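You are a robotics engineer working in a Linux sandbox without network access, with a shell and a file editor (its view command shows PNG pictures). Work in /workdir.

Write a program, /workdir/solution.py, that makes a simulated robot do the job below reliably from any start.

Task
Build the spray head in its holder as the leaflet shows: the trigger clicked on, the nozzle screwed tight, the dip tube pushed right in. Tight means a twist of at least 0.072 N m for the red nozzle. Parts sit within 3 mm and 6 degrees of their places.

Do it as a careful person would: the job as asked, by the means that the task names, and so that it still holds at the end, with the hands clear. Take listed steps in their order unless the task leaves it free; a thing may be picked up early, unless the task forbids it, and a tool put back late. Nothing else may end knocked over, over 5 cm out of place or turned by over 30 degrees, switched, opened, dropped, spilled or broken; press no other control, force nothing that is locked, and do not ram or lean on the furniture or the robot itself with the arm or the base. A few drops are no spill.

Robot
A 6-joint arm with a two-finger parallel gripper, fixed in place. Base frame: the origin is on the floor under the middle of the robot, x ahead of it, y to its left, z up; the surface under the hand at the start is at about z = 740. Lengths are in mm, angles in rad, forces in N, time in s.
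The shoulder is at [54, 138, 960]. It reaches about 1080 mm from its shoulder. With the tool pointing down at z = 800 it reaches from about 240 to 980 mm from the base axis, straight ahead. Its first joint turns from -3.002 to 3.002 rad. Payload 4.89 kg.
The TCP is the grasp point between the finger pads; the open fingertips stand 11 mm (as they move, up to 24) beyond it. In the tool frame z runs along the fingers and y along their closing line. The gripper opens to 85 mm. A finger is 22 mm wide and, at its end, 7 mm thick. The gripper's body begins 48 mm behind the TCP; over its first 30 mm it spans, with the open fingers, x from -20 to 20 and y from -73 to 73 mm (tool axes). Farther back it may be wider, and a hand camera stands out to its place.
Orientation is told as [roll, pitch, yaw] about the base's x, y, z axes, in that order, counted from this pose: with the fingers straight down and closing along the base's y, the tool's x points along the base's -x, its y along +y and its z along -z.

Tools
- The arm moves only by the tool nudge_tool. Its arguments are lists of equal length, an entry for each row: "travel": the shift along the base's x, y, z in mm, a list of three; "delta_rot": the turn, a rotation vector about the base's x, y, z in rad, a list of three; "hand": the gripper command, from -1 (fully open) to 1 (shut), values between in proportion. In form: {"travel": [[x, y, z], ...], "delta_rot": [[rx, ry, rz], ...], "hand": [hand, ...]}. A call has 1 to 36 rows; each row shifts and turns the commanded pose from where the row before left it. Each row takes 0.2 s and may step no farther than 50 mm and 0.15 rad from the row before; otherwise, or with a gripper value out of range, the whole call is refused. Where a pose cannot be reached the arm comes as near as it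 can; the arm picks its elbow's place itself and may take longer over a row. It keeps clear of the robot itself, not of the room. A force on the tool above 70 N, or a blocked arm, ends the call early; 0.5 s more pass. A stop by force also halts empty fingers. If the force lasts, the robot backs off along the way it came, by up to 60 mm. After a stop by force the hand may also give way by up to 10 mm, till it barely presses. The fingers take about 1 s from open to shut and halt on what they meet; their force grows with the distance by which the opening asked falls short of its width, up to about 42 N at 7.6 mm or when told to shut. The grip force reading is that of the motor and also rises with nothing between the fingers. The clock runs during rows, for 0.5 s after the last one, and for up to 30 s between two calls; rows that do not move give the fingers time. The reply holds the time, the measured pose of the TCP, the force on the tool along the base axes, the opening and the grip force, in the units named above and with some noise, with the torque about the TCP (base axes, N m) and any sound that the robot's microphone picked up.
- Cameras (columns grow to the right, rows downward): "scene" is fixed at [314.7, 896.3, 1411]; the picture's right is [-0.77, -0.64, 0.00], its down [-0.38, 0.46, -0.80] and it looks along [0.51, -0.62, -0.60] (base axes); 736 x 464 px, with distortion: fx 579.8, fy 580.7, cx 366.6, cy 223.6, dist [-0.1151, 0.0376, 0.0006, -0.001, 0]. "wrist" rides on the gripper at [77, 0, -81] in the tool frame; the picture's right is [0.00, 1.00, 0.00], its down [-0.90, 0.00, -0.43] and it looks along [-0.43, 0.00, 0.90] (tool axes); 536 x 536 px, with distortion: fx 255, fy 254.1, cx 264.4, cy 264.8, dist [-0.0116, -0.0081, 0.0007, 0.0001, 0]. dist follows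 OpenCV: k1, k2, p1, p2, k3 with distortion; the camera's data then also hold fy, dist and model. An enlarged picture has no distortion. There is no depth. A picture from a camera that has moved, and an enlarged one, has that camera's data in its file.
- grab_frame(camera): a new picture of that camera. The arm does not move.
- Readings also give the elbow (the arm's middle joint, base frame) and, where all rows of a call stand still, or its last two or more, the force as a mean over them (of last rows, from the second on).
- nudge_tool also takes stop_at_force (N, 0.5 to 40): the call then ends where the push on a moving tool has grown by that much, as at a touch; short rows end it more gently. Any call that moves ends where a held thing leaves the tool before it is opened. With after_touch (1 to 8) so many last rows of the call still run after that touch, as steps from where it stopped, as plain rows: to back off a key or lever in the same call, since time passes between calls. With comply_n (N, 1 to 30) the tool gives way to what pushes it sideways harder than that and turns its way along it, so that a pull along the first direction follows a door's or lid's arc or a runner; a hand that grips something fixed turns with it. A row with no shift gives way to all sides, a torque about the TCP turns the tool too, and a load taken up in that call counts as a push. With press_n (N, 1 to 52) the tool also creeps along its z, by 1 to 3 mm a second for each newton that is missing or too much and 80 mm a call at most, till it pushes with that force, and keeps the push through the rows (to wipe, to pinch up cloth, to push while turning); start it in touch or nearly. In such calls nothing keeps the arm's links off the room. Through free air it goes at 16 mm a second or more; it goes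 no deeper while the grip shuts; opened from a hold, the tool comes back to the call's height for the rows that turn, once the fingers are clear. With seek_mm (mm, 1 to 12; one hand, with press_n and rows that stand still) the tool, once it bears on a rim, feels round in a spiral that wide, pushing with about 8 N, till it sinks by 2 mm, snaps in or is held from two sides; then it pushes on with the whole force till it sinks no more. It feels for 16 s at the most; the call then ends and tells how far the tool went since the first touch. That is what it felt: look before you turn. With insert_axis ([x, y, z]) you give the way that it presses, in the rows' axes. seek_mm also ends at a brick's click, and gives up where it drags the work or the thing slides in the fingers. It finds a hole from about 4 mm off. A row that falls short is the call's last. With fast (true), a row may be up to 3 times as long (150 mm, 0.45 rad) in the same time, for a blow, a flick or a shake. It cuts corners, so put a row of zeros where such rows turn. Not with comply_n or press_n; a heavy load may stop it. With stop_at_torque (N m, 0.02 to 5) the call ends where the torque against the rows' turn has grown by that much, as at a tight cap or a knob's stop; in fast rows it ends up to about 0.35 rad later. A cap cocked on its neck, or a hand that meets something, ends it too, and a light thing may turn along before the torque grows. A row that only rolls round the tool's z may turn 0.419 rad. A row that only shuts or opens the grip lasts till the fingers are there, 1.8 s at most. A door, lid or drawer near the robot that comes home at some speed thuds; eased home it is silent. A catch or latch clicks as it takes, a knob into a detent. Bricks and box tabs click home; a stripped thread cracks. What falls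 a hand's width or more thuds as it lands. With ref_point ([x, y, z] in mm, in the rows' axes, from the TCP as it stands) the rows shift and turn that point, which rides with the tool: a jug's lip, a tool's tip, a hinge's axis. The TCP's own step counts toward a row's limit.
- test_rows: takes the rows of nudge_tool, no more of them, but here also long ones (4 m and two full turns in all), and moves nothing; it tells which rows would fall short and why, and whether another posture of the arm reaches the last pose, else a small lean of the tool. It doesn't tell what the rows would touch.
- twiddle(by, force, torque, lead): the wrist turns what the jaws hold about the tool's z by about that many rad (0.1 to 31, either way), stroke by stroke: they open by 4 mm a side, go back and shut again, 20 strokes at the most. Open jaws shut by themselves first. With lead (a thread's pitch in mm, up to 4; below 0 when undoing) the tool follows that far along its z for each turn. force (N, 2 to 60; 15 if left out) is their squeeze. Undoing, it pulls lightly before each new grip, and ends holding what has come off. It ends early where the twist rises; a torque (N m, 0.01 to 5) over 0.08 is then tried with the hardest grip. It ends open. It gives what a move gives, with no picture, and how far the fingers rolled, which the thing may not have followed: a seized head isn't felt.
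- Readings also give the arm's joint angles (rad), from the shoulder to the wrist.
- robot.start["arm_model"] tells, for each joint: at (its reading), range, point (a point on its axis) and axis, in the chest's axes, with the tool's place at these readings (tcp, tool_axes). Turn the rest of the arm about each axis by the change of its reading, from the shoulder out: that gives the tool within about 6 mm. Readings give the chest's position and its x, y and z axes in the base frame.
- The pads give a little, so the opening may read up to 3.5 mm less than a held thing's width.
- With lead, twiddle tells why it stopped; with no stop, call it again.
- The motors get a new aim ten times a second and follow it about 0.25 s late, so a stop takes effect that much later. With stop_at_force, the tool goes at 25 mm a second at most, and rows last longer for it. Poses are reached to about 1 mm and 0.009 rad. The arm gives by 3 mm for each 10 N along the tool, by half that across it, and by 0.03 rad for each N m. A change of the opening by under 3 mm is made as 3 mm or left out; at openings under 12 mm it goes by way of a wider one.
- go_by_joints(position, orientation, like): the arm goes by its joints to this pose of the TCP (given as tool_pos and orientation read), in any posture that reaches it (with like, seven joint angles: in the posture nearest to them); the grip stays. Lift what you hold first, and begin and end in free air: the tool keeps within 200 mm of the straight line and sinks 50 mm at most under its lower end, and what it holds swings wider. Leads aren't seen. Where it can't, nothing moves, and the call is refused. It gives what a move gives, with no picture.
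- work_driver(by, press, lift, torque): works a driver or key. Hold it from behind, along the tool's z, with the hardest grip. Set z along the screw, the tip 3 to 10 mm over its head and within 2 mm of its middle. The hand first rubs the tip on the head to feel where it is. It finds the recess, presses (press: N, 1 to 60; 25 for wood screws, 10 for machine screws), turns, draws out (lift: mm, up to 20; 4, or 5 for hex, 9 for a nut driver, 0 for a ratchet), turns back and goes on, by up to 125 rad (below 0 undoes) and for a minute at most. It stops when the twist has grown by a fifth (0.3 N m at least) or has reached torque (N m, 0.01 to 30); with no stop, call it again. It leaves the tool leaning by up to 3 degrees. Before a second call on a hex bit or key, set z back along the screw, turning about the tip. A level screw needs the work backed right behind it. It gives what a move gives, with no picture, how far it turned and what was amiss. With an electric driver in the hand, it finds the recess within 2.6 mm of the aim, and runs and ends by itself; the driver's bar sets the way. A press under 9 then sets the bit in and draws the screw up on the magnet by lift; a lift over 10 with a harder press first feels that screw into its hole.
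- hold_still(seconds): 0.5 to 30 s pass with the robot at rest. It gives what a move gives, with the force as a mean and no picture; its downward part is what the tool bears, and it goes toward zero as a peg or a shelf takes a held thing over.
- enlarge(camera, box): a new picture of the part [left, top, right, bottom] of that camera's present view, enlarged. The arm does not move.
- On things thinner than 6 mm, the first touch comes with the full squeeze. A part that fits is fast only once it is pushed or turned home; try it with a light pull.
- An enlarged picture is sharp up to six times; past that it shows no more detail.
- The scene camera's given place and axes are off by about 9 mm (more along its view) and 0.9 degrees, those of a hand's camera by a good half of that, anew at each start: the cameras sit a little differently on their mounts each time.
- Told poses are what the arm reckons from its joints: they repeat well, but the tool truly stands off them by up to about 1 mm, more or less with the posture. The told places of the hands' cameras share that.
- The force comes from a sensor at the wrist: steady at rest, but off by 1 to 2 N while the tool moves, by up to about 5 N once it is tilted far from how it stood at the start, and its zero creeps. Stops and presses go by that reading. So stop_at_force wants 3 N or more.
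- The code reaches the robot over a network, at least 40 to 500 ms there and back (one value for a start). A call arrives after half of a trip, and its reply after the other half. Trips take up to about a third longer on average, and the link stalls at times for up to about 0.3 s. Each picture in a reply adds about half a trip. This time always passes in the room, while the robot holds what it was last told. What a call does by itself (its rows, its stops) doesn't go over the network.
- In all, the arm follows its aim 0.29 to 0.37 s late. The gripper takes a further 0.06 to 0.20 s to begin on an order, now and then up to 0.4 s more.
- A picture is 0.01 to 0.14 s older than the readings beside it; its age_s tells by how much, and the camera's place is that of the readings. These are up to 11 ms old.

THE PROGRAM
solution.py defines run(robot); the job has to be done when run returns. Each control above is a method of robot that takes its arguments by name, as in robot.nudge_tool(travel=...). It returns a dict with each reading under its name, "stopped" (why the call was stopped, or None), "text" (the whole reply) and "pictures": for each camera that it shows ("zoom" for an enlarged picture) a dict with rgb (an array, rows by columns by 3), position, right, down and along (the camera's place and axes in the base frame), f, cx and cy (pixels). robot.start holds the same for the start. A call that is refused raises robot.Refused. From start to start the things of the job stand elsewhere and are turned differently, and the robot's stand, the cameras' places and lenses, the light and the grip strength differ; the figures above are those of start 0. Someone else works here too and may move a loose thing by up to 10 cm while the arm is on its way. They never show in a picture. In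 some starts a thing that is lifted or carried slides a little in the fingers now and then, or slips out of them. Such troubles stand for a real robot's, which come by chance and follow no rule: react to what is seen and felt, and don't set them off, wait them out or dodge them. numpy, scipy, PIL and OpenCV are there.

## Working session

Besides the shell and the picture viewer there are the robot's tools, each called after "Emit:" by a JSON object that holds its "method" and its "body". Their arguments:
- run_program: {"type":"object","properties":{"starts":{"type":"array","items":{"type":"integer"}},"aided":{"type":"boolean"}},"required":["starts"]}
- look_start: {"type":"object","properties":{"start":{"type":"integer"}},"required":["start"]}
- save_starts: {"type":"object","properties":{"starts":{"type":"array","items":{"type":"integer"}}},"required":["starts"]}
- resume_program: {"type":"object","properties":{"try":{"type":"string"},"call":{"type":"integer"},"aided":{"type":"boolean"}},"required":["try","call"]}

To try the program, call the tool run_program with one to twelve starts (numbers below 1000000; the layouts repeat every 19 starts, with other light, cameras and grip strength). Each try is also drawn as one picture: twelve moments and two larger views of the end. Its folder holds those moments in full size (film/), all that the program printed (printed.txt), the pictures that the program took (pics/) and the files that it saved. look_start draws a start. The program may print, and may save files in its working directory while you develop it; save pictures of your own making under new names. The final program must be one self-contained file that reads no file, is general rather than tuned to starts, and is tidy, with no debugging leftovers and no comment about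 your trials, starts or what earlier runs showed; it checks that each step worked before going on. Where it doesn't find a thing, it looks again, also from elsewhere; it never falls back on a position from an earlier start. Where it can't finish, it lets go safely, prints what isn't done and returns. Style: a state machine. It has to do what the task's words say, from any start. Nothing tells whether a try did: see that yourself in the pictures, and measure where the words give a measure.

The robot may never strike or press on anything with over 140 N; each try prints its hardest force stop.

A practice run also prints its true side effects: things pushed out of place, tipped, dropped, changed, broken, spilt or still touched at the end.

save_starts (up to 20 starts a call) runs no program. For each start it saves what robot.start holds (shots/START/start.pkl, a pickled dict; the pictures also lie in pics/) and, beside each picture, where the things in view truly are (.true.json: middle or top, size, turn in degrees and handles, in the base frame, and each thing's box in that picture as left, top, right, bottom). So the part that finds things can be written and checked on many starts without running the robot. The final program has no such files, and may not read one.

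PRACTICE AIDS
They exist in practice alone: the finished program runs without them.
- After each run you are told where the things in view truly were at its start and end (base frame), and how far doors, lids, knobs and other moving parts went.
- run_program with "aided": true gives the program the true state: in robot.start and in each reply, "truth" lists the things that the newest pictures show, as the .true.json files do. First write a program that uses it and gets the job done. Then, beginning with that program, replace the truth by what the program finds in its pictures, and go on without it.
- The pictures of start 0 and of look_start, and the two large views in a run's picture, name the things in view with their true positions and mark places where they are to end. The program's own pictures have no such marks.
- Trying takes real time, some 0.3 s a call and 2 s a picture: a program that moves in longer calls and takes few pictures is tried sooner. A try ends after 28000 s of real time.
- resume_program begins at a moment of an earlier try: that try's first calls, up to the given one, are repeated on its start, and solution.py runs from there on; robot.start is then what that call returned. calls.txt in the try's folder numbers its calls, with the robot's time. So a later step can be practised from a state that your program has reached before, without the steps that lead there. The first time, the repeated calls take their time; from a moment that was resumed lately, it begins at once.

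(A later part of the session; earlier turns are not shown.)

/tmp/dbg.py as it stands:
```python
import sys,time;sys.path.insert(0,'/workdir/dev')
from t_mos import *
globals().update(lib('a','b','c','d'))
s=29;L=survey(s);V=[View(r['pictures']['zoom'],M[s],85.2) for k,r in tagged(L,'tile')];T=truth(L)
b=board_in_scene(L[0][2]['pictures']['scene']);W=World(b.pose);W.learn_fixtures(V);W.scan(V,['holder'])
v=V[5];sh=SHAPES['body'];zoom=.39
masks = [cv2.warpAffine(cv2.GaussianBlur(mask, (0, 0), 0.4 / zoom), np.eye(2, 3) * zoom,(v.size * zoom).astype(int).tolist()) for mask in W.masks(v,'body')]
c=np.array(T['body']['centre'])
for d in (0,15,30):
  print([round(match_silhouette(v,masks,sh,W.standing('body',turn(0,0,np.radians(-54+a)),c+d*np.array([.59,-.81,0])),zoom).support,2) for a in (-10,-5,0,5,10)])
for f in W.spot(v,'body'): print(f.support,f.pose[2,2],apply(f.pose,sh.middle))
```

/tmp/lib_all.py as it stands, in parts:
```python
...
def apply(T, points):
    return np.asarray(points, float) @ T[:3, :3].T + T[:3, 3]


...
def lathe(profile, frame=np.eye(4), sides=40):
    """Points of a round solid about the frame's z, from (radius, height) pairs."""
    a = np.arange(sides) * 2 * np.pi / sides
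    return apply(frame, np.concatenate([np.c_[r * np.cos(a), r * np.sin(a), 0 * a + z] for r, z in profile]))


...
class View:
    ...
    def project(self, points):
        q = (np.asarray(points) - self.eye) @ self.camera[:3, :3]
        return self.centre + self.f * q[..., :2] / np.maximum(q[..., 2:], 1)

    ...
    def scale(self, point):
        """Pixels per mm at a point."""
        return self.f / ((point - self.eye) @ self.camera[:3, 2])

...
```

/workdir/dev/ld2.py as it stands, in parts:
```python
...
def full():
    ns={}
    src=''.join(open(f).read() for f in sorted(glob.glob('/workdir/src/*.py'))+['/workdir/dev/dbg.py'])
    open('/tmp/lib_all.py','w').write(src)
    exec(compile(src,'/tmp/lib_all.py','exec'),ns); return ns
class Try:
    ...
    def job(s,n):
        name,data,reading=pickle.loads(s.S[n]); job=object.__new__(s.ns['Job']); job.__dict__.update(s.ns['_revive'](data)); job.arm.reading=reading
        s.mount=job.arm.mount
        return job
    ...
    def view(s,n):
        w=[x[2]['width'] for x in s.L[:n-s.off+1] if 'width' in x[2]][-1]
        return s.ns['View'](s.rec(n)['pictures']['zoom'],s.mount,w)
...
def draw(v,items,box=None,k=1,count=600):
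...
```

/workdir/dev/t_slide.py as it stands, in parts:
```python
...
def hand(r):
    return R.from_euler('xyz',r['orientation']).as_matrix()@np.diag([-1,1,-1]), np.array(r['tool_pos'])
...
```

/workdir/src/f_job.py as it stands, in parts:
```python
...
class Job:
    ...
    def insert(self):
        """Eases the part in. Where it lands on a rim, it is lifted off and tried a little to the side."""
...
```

```bash
cd /workdir; ls runs/048_start254/*confirmnozzle* runs/048_start249/*tube*; python3 - <<'EOF'
import cv2,glob,numpy as np
a=[cv2.imread(f) for f in sorted(glob.glob('runs/048_start254/*confirmnozzle*'))]
cv2.imwrite('/tmp/a.png',np.hstack(a))
fs=sorted(glob.glob('runs/048_start249/*tube*'))
pick=[f for f in fs if any(k in f for k in ('_269_','_281_','_352_'))]
print(pick)
ims=[cv2.imread(f) for f in pick]; W=max(i.shape[1] for i in ims)
cv2.imwrite('/tmp/b.png',np.vstack([np.pad(i,((0,0),(0,W-i.shape[1]),(0,0))) for i in ims]))
EOF
grep -h -o -E 'confirm [a-z]+ (False|True) [0-9.]+' runs/0[3-4]*/debug.txt | awk '{k=$2" "$3; v=$4; if(v<0.6) print k, v}' | sort | uniq -c | awk '{printf "%s %s %s x%s; ", $2,$3,$4,$1}'
```

```text
runs/048_start249/ov041_253_tube.jpg
runs/048_start249/ov042_256_confirmtube.jpg
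runs/048_start249/ov043_258_confirmtube.jpg
runs/048_start249/ov044_265_handtube.jpg
runs/048_start249/ov045_269_handtube.jpg
runs/048_start249/ov047_281_handtube.jpg
runs/048_start249/ov048_288_handtube.jpg
runs/048_start249/ov049_295_handtube.jpg
runs/048_start249/ov050_302_handtube.jpg
runs/048_start249/ov051_309_handtube.jpg
runs/048_start249/ov052_316_handtube.jpg
runs/048_start249/ov053_323_handtube.jpg
runs/048_start249/ov054_330_handtube.jpg
runs/048_start249/ov055_352_aftertube.jpg
runs/048_start249/ov056_358_aftertube.jpg
runs/048_start249/ov057_361_confirmtube.jpg
runs/048_start249/ov058_371_handtube.jpg
runs/048_start249/ov059_375_handtube.jpg
runs/048_start249/ov061_379_handtube.jpg
runs/048_start249/ov063_405_aftertube.jpg
runs/048_start254/ov045_278_confirmnozzle.jpg
runs/048_start254/ov047_291_confirmnozzle.jpg
runs/048_start254/ov049_304_confirmnozzle.jpg
['runs/048_start249/ov045_269_handtube.jpg', 'runs/048_start249/ov047_281_handtube.jpg', 'runs/048_start249/ov055_352_aftertube.jpg']
body False 0.5 x1; body False 0.54 x2; body False 0.55 x1; body False 0.56 x1; body False 0.57 x1; body True 0.33 x1; body True 0.34 x1; body True 0.43 x1; nozzle False 0.0 x10; nozzle False 0.01 x1; nozzle False 0.03 x1; nozzle False 0.06 x2; nozzle False 0.07 x1; nozzle False 0.11 x1; nozzle False 0.17 x1; nozzle False 0.23 x1; nozzle False 0.39 x1; nozzle False 0.41 x1; nozzle False 0.42 x2; nozzle False 0.44 x1; nozzle False 0.46 x2; nozzle False 0.47 x2; nozzle False 0.49 x2; nozzle False 0.5 x2; nozzle False 0.51 x4; nozzle False 0.52 x3; nozzle False 0.53 x3; nozzle False 0.54 x5; nozzle False 0.55 x2; nozzle False 0.56 x6; nozzle False 0.57 x9; nozzle False 0.58 x2; nozzle False 0.59 x6; pin False 0.12 x1; pin False 0.51 x1; pin False 0.54 x1; pin False 0.56 x1; pin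 False 0.59 x2; piston False 0.01 x3; piston False 0.03 x2; piston False 0.04 x1; piston False 0.05 x1; piston False 0.06 x1; piston False 0.14 x1; piston False 0.44 x1; piston False 0.46 x3; piston False 0.49 x1; piston False 0.5 x2; piston False 0.51 x2; piston False 0.53 x1; piston False 0.54 x1; piston False 0.56 x1; piston False 0.57 x2; piston False 0.58 x1; spring False 0.0 x2; spring False 0.04 x1; spring False 0.07 x1; spring False 0.09 x1; spring False 0.1 x1; spring False 0.11 x1; spring False 0.22 x1; spring False 0.35 x1; spring False 0.45 x1; spring False 0.5 x1; spring False 0.51 x1; spring False 0.53 x2; spring False 0.54 x1; spring False 0.56 x2; spring False 0.57 x2; spring False 0.58 x4; spring False 0.59 x3; trigger False 0.35 x1; trigger False 0.51 x1; trigger False 0.52 x1; trigger False 0.54 x1; trigger False 0.57 x2; trigger False 0.58 x2; tube False 0.2 x1; tube False 0.28 x1; 
```

View /tmp/a.png

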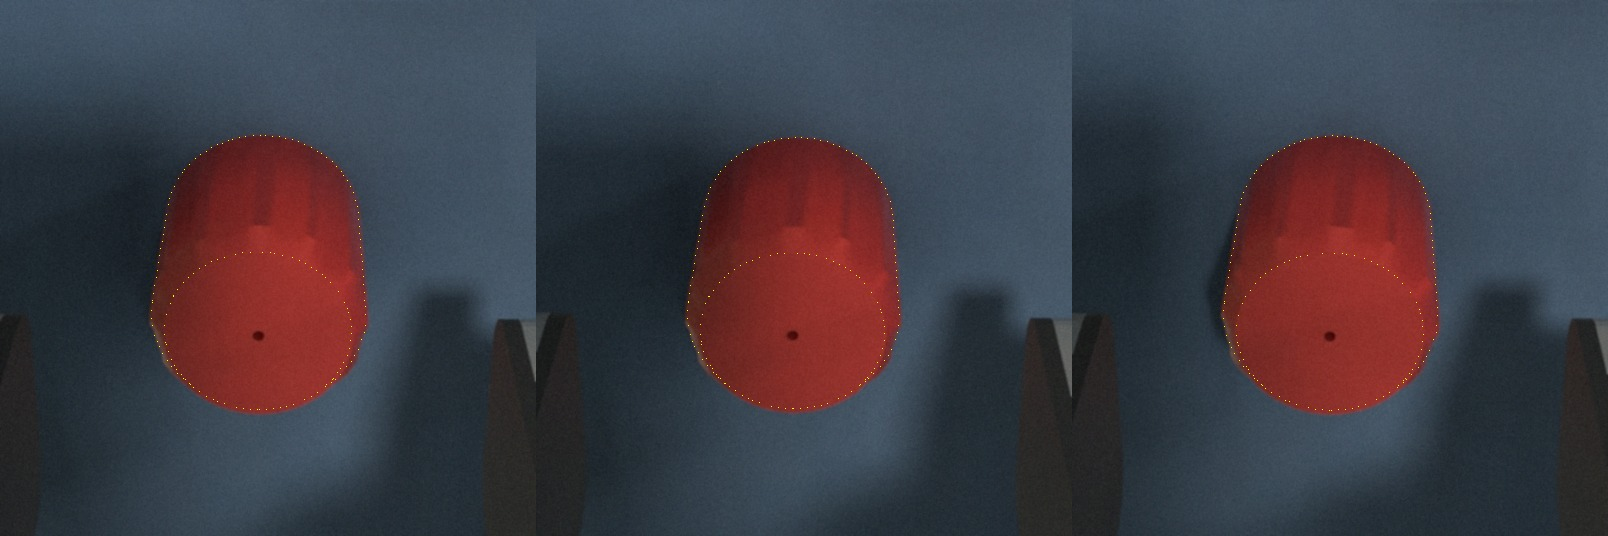

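View /tmp/b.png

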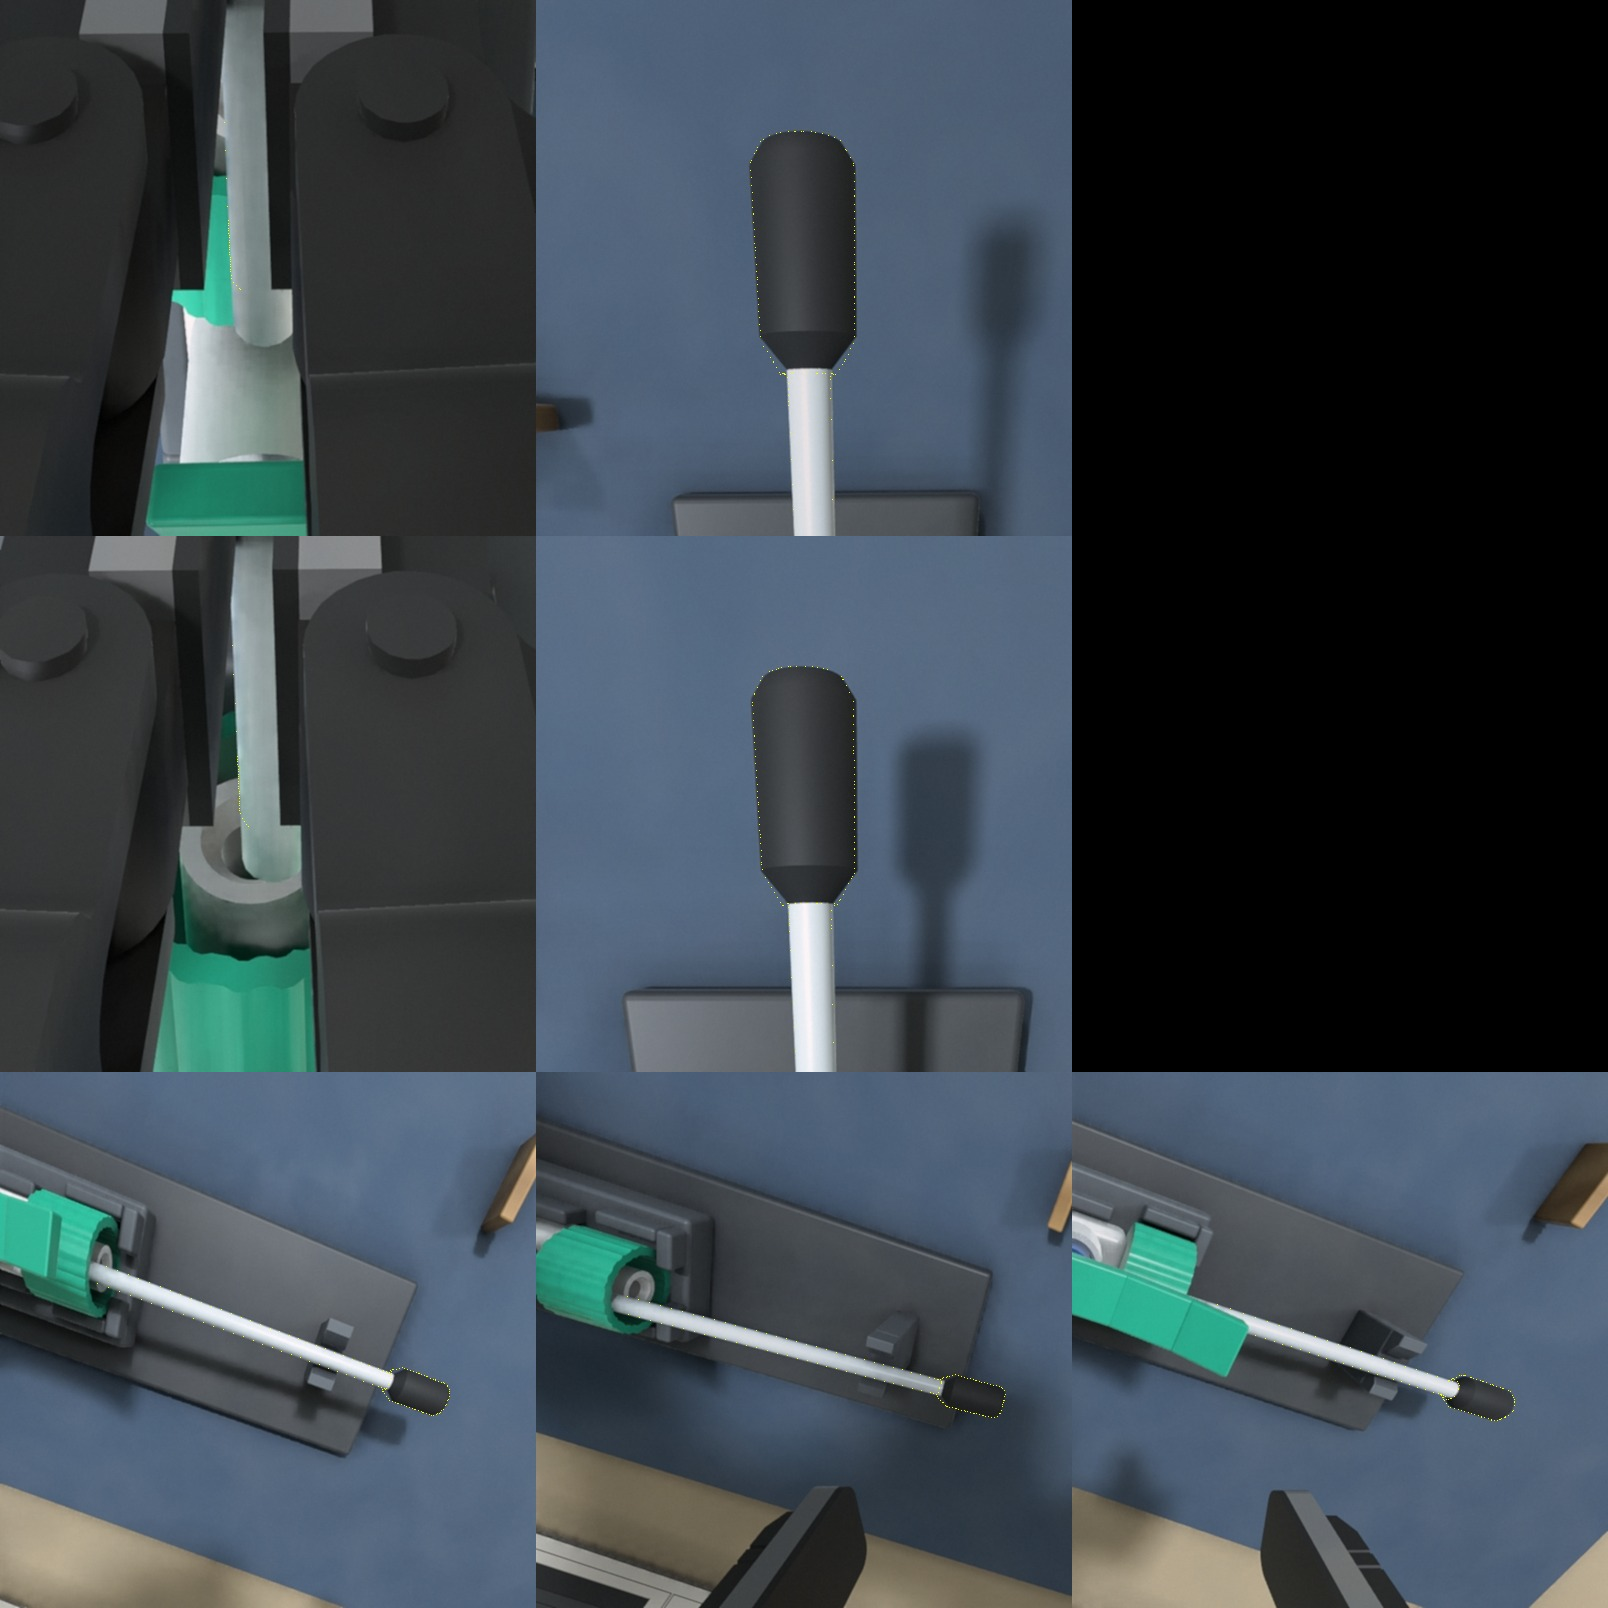

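```bash
cd /workdir; cat dev/ld2.py; cat dev/t_tube.py | head -50; sed -n 255,285p runs/048_start249/calls.txt | cut -c1-200; awk '/STATE find tube/{f=1} /STATE carry tube/{f=0} f' runs/048_start249/debug.txt | cut -c1-200; grep -E 'AFTER|base|confirm (holder|body)|study holder' runs/048_start249/debug.txt | cut -c1-120
```

```text
import pickle,glob,sys,os,numpy as np,cv2
def full():
    ns={}
    src=''.join(open(f).read() for f in sorted(glob.glob('/workdir/src/*.py'))+['/workdir/dev/dbg.py'])
    open('/tmp/lib_all.py','w').write(src)
    exec(compile(src,'/tmp/lib_all.py','exec'),ns); return ns
class Try:
    def __init__(s,ns,run):
        s.ns=ns; s.dir=glob.glob(f'/workdir/runs/{run}')[0]
        s.L=pickle.load(open(s.dir+'/log.pkl','rb')); s.S=pickle.load(open(s.dir+'/states.pkl','rb'))
        s.off=min(s.S)
        pics=sorted(glob.glob(s.dir+'/pics/*_zoom.png'),key=lambda f:int(os.path.basename(f).split('_')[0]))
        en=[k for k,x in enumerate(s.L) if 'zoom' in x[2]['pictures'] and k>0]
        s.files=dict(zip(en[::-1],pics[::-1]))
    def job(s,n):
        name,data,reading=pickle.loads(s.S[n]); job=object.__new__(s.ns['Job']); job.__dict__.update(s.ns['_revive'](data)); job.arm.reading=reading
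        s.mount=job.arm.mount
        return job
    def rec(s,n):
        r=s.L[n-s.off][2]
        if 'zoom' in r['pictures'] and 'rgb' not in r['pictures']['zoom']:
            r=dict(r,pictures=dict(zoom=dict(r['pictures']['zoom'],rgb=cv2.imread(s.files[n-s.off])[...,::-1].copy())))
        return r
    def view(s,n):
        w=[x[2]['width'] for x in s.L[:n-s.off+1] if 'width' in x[2]][-1]
        return s.ns['View'](s.rec(n)['pictures']['zoom'],s.mount,w)
    def truth(s,n,name):
        for x in s.L[:n-s.off+1][::-1]:
            for t in x[2].get('truth') or []:
                if t['name'].split()[-1]==name: return t
def draw(v,items,box=None,k=1,count=600):
    im=np.ascontiguousarray(v.rgb)
    x0,y0,x1,y1=box or (0,0,*v.size)
    im=cv2.resize(im[y0:y1,x0:x1],None,fx=k,fy=k,interpolation=cv2.INTER_CUBIC)
    for it in items:
        px=v.edges(it[0],it[1],count)[1] if not isinstance(it,np.ndarray) else v.project(it)
        for u,w in px: cv2.circle(im,(int(round((u-x0+.5)*k-.5)),int(round((w-y0+.5)*k-.5))),1 if k>1 else 0,(255,255,0),-1)
    return im[...,::-1]
import sys,time; sys.path.insert(0,'/workdir/dev')
from ld2 import *
ns=full(); globals().update(ns)
for run,st,calls in (('016_start6',271,(274,276,278)),('016_start21',243,(246,248,250)),('016_start23',249,(252,254,256))):
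    T=Try(ns,run); job=T.job(st); W=job.world
    views=[T.view(n) for n in calls]; wide=T.view(st+2)
    t=T.truth(calls[-1],'tube'); print(run,t['centre'],t['yaw'],W.middle('tube'))
    t0=time.time(); f=W.settle('tube',[wide],W.poses['tube']); print(' wide',round(f.support,2),apply(f.pose,(0,0,76)),time.time()-t0)
    for r in sorted(W.spot(views[0],'tube'),key=lambda f:-f.support)[:4]+[Fit(W.poses['tube'],0)]:
        t0=time.time(); f=W.settle('tube',views,r.pose,True); print('  ',round(f.support,2),apply(f.pose,(0,0,76)),f.pose[:3,2],round(time.time()-t0,1))
255 537.7 s nudge_tool
256 537.9 s enlarge
257 539.3 s nudge_tool
258 539.4 s enlarge
259 540.8 s nudge_tool
260 542.0 s nudge_tool
261 544.0 s nudge_tool
262 545.5 s nudge_tool
263 547.5 s nudge_tool
264 547.6 s enlarge
265 547.9 s enlarge
266 555.1 s nudge_tool
267 557.9 s nudge_tool
268 558.0 s enlarge
269 558.3 s enlarge
270 559.1 s enlarge
271 560.6 s nudge_tool
272 563.6 s nudge_tool
273 564.7 s nudge_tool
274 567.3 s nudge_tool
275 568.5 s nudge_tool
276 570.9 s nudge_tool
277 571.8 s nudge_tool
278 572.8 s nudge_tool
279 574.1 s nudge_tool
280 574.3 s enlarge
281 574.5 s enlarge
282 576.7 s nudge_tool
283 579.2 s nudge_tool
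284 580.1 s nudge_tool
285 581.1 s nudge_tool
[246] STATE find tube t=515 cpu=79
[253]   examine ['0.50(0.87/-0.1/-1)', '0.16(0.67/0.1/0)', '0.47(0.87/-0.1/-1)', '0.47(0.87/-0.1/-1)']
[253] study tube 0.87 [622.07  10.48 757.24] x->-164.9 z[-0.504  0.86  -0.077] middle [583.73  75.84 751.4 ] 
[253] STATE plan tube t=524 cpu=87
[253] plan True 1 2.772 15 [596.54  53.99 774.18] x->120.4 z[ 0.039 -0.066 -0.997] 6.069 [-20.77  -0.    49.  ] x->42.9 z[ 1.  0. -0.]
[253] STATE pick tube t=524 cpu=88
[256] confirm tube False 0.95 [-1.07  0.79  0.  ] -0.001
[256] line up [-1.03  0.81  0.  ] [-0. -0. -0.]
[258] confirm tube False 0.96 [-0.05 -0.06  0.  ] 0.0
[258] line up [-0.06 -0.07  0.  ] [-0. -0.  0.]
[262] gripped 5.9 of 6 short 0.0 standoff 15 [-0.3 -0.4 -0.1] [0.05, -0.04, 0.02]
[25] study holder 0.927 [735.13 361.56 748.7 ] x->93.4 z[-0. -0.  1.] middle [735.13 361.56 771.6 ] 
[35] confirm body False 0.76 [0.47 0.22 0.  ] 0.005
[45] confirm holder False 0.76 [-0.6  0.6  0. ] 0.005
[58] base 0.803 [ 0.87 -0.54 -0.  ] -0.006
[58] AFTER body 0.797 0.738 [0.33 0.19] [-0.55] 0.002 False  
[78] confirm body True 0.9 [-0.14  0.36  0.  ] -0.0
[90] base 0.618 [ 0.08 -0.21 -0.  ] 0.001
[90] AFTER spring 0.624 0.582 [0.11 0.54] [1.51] 0.005 False  
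[123] confirm body True 0.87 [-0.11  0.4   0.  ] -0.0
[136] base 0.647 [ 0.42 -0.12 -0.  ] -0.007
[136] AFTER piston 0.77 0.64 [ 0.2  -0.43] [0.27] 0.009 False  
[158] confirm body True 0.87 [-0.02  0.41 -0.  ] -0.0
[179] base 0.753 [-0.18 -1.72 -0.  ] -0.003
[179] AFTER trigger 0.833 0.618 [ 0.29 -0.06] [-0.25] 0.006 True  
[199] confirm body True 0.92 [ 0.08  0.1  -0.  ] -0.0
[212] base 0.574 [-0.4  -0.14 -0.  ] -0.001
[212] AFTER pin 0.61 0.588 [-0.08  0.37] [0.37] 0.023 False  
[232] confirm body True 0.61 [ 0.16  0.19 -0.  ] -0.0
[246] base 0.547 [-0.47  0.83 -0.  ] 0.021
[246] AFTER nozzle 0.607 0.674 [ 0.05 -0.38] [-0.05] 0.04 True  
[270] confirm holder False 0.86 [-0.55 -0.62 -0.  ] 0.006
[352] base 0.788 [ 0.49 -0.49 -0.  ] -0.003
[352] AFTER tube 0.895 0.79 [-5.13 -1.22] [0.39] 0.065 True  
[358] base 0.756 [ 0.06 -0.06 -0.  ] 0.001
[358] AFTER tube 0.914 0.778 [-5.23 -1.18] [0.67] 0.073 True  
[376] confirm holder False 0.88 [-0.51 -0.59 -0.  ] 0.001
[380] confirm holder False 0.93 [-0.15  0.18 -0.  ] -0.001
[405] base 0.809 [ 0.51  0.22 -0.  ] -0.001
[405] AFTER tube 0.899 0.792 [0.28 0.8 ] [0.08] 0.009 True  
```

```bash
cd /workdir; cat > dev/t_tip.py <<'EOF'
import sys,time; sys.path.insert(0,'/workdir/dev')
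from ld2 import *
ns=full(); globals().update(ns)
T=Try(ns,'048_start249'); job=T.job(274); W=job.world
rows=[]
for n in (280,287,294,301,308,329):
    v=T.view(n); seat=job.seat
    ring=lambda r,z,F: apply(F,lathe([(r,z)],sides=30))
    tip=ring(3,0,v.hand@job.held); mouth=np.r_[ring(6.5,13.2,seat),ring(3.3,12,seat)]
    im=draw(v,[mouth]).copy()
    for u,w in v.project(tip): cv2.circle(im,(int(u),int(w)),1,(0,0,255),-1)
    rows.append(im[100:,:])
    print(n,apply(inv(seat),tip.mean(0)), v.scale(tip.mean(0)), (inv(seat)@v.camera)[:3,3])
cv2.imwrite('/tmp/a.png',np.vstack([np.hstack(rows[:3]),np.hstack(rows[3:])]))
EOF
python3 dev/t_tip.py
```

```text
280 [-0.06 -0.29 19.24] 10.149042527560603 [-105.22   -6.12  143.49]
287 [ 2.55  0.11 18.94] 10.188674105370241 [-105.19   -5.04  140.98]
294 [-0.68 -0.59 18.56] 10.18867410537023 [-108.39   -5.82  140.63]
301 [ 2.34  0.96 18.48] 10.188674105370245 [-105.39   -4.21  140.53]
308 [ 1.6  -1.38 18.8 ] 10.188674105370241 [-106.1    -6.53  140.89]
329 [ 1.28  0.16 18.57] 10.14904252756057 [-104.44   -7.55  142.24]
```

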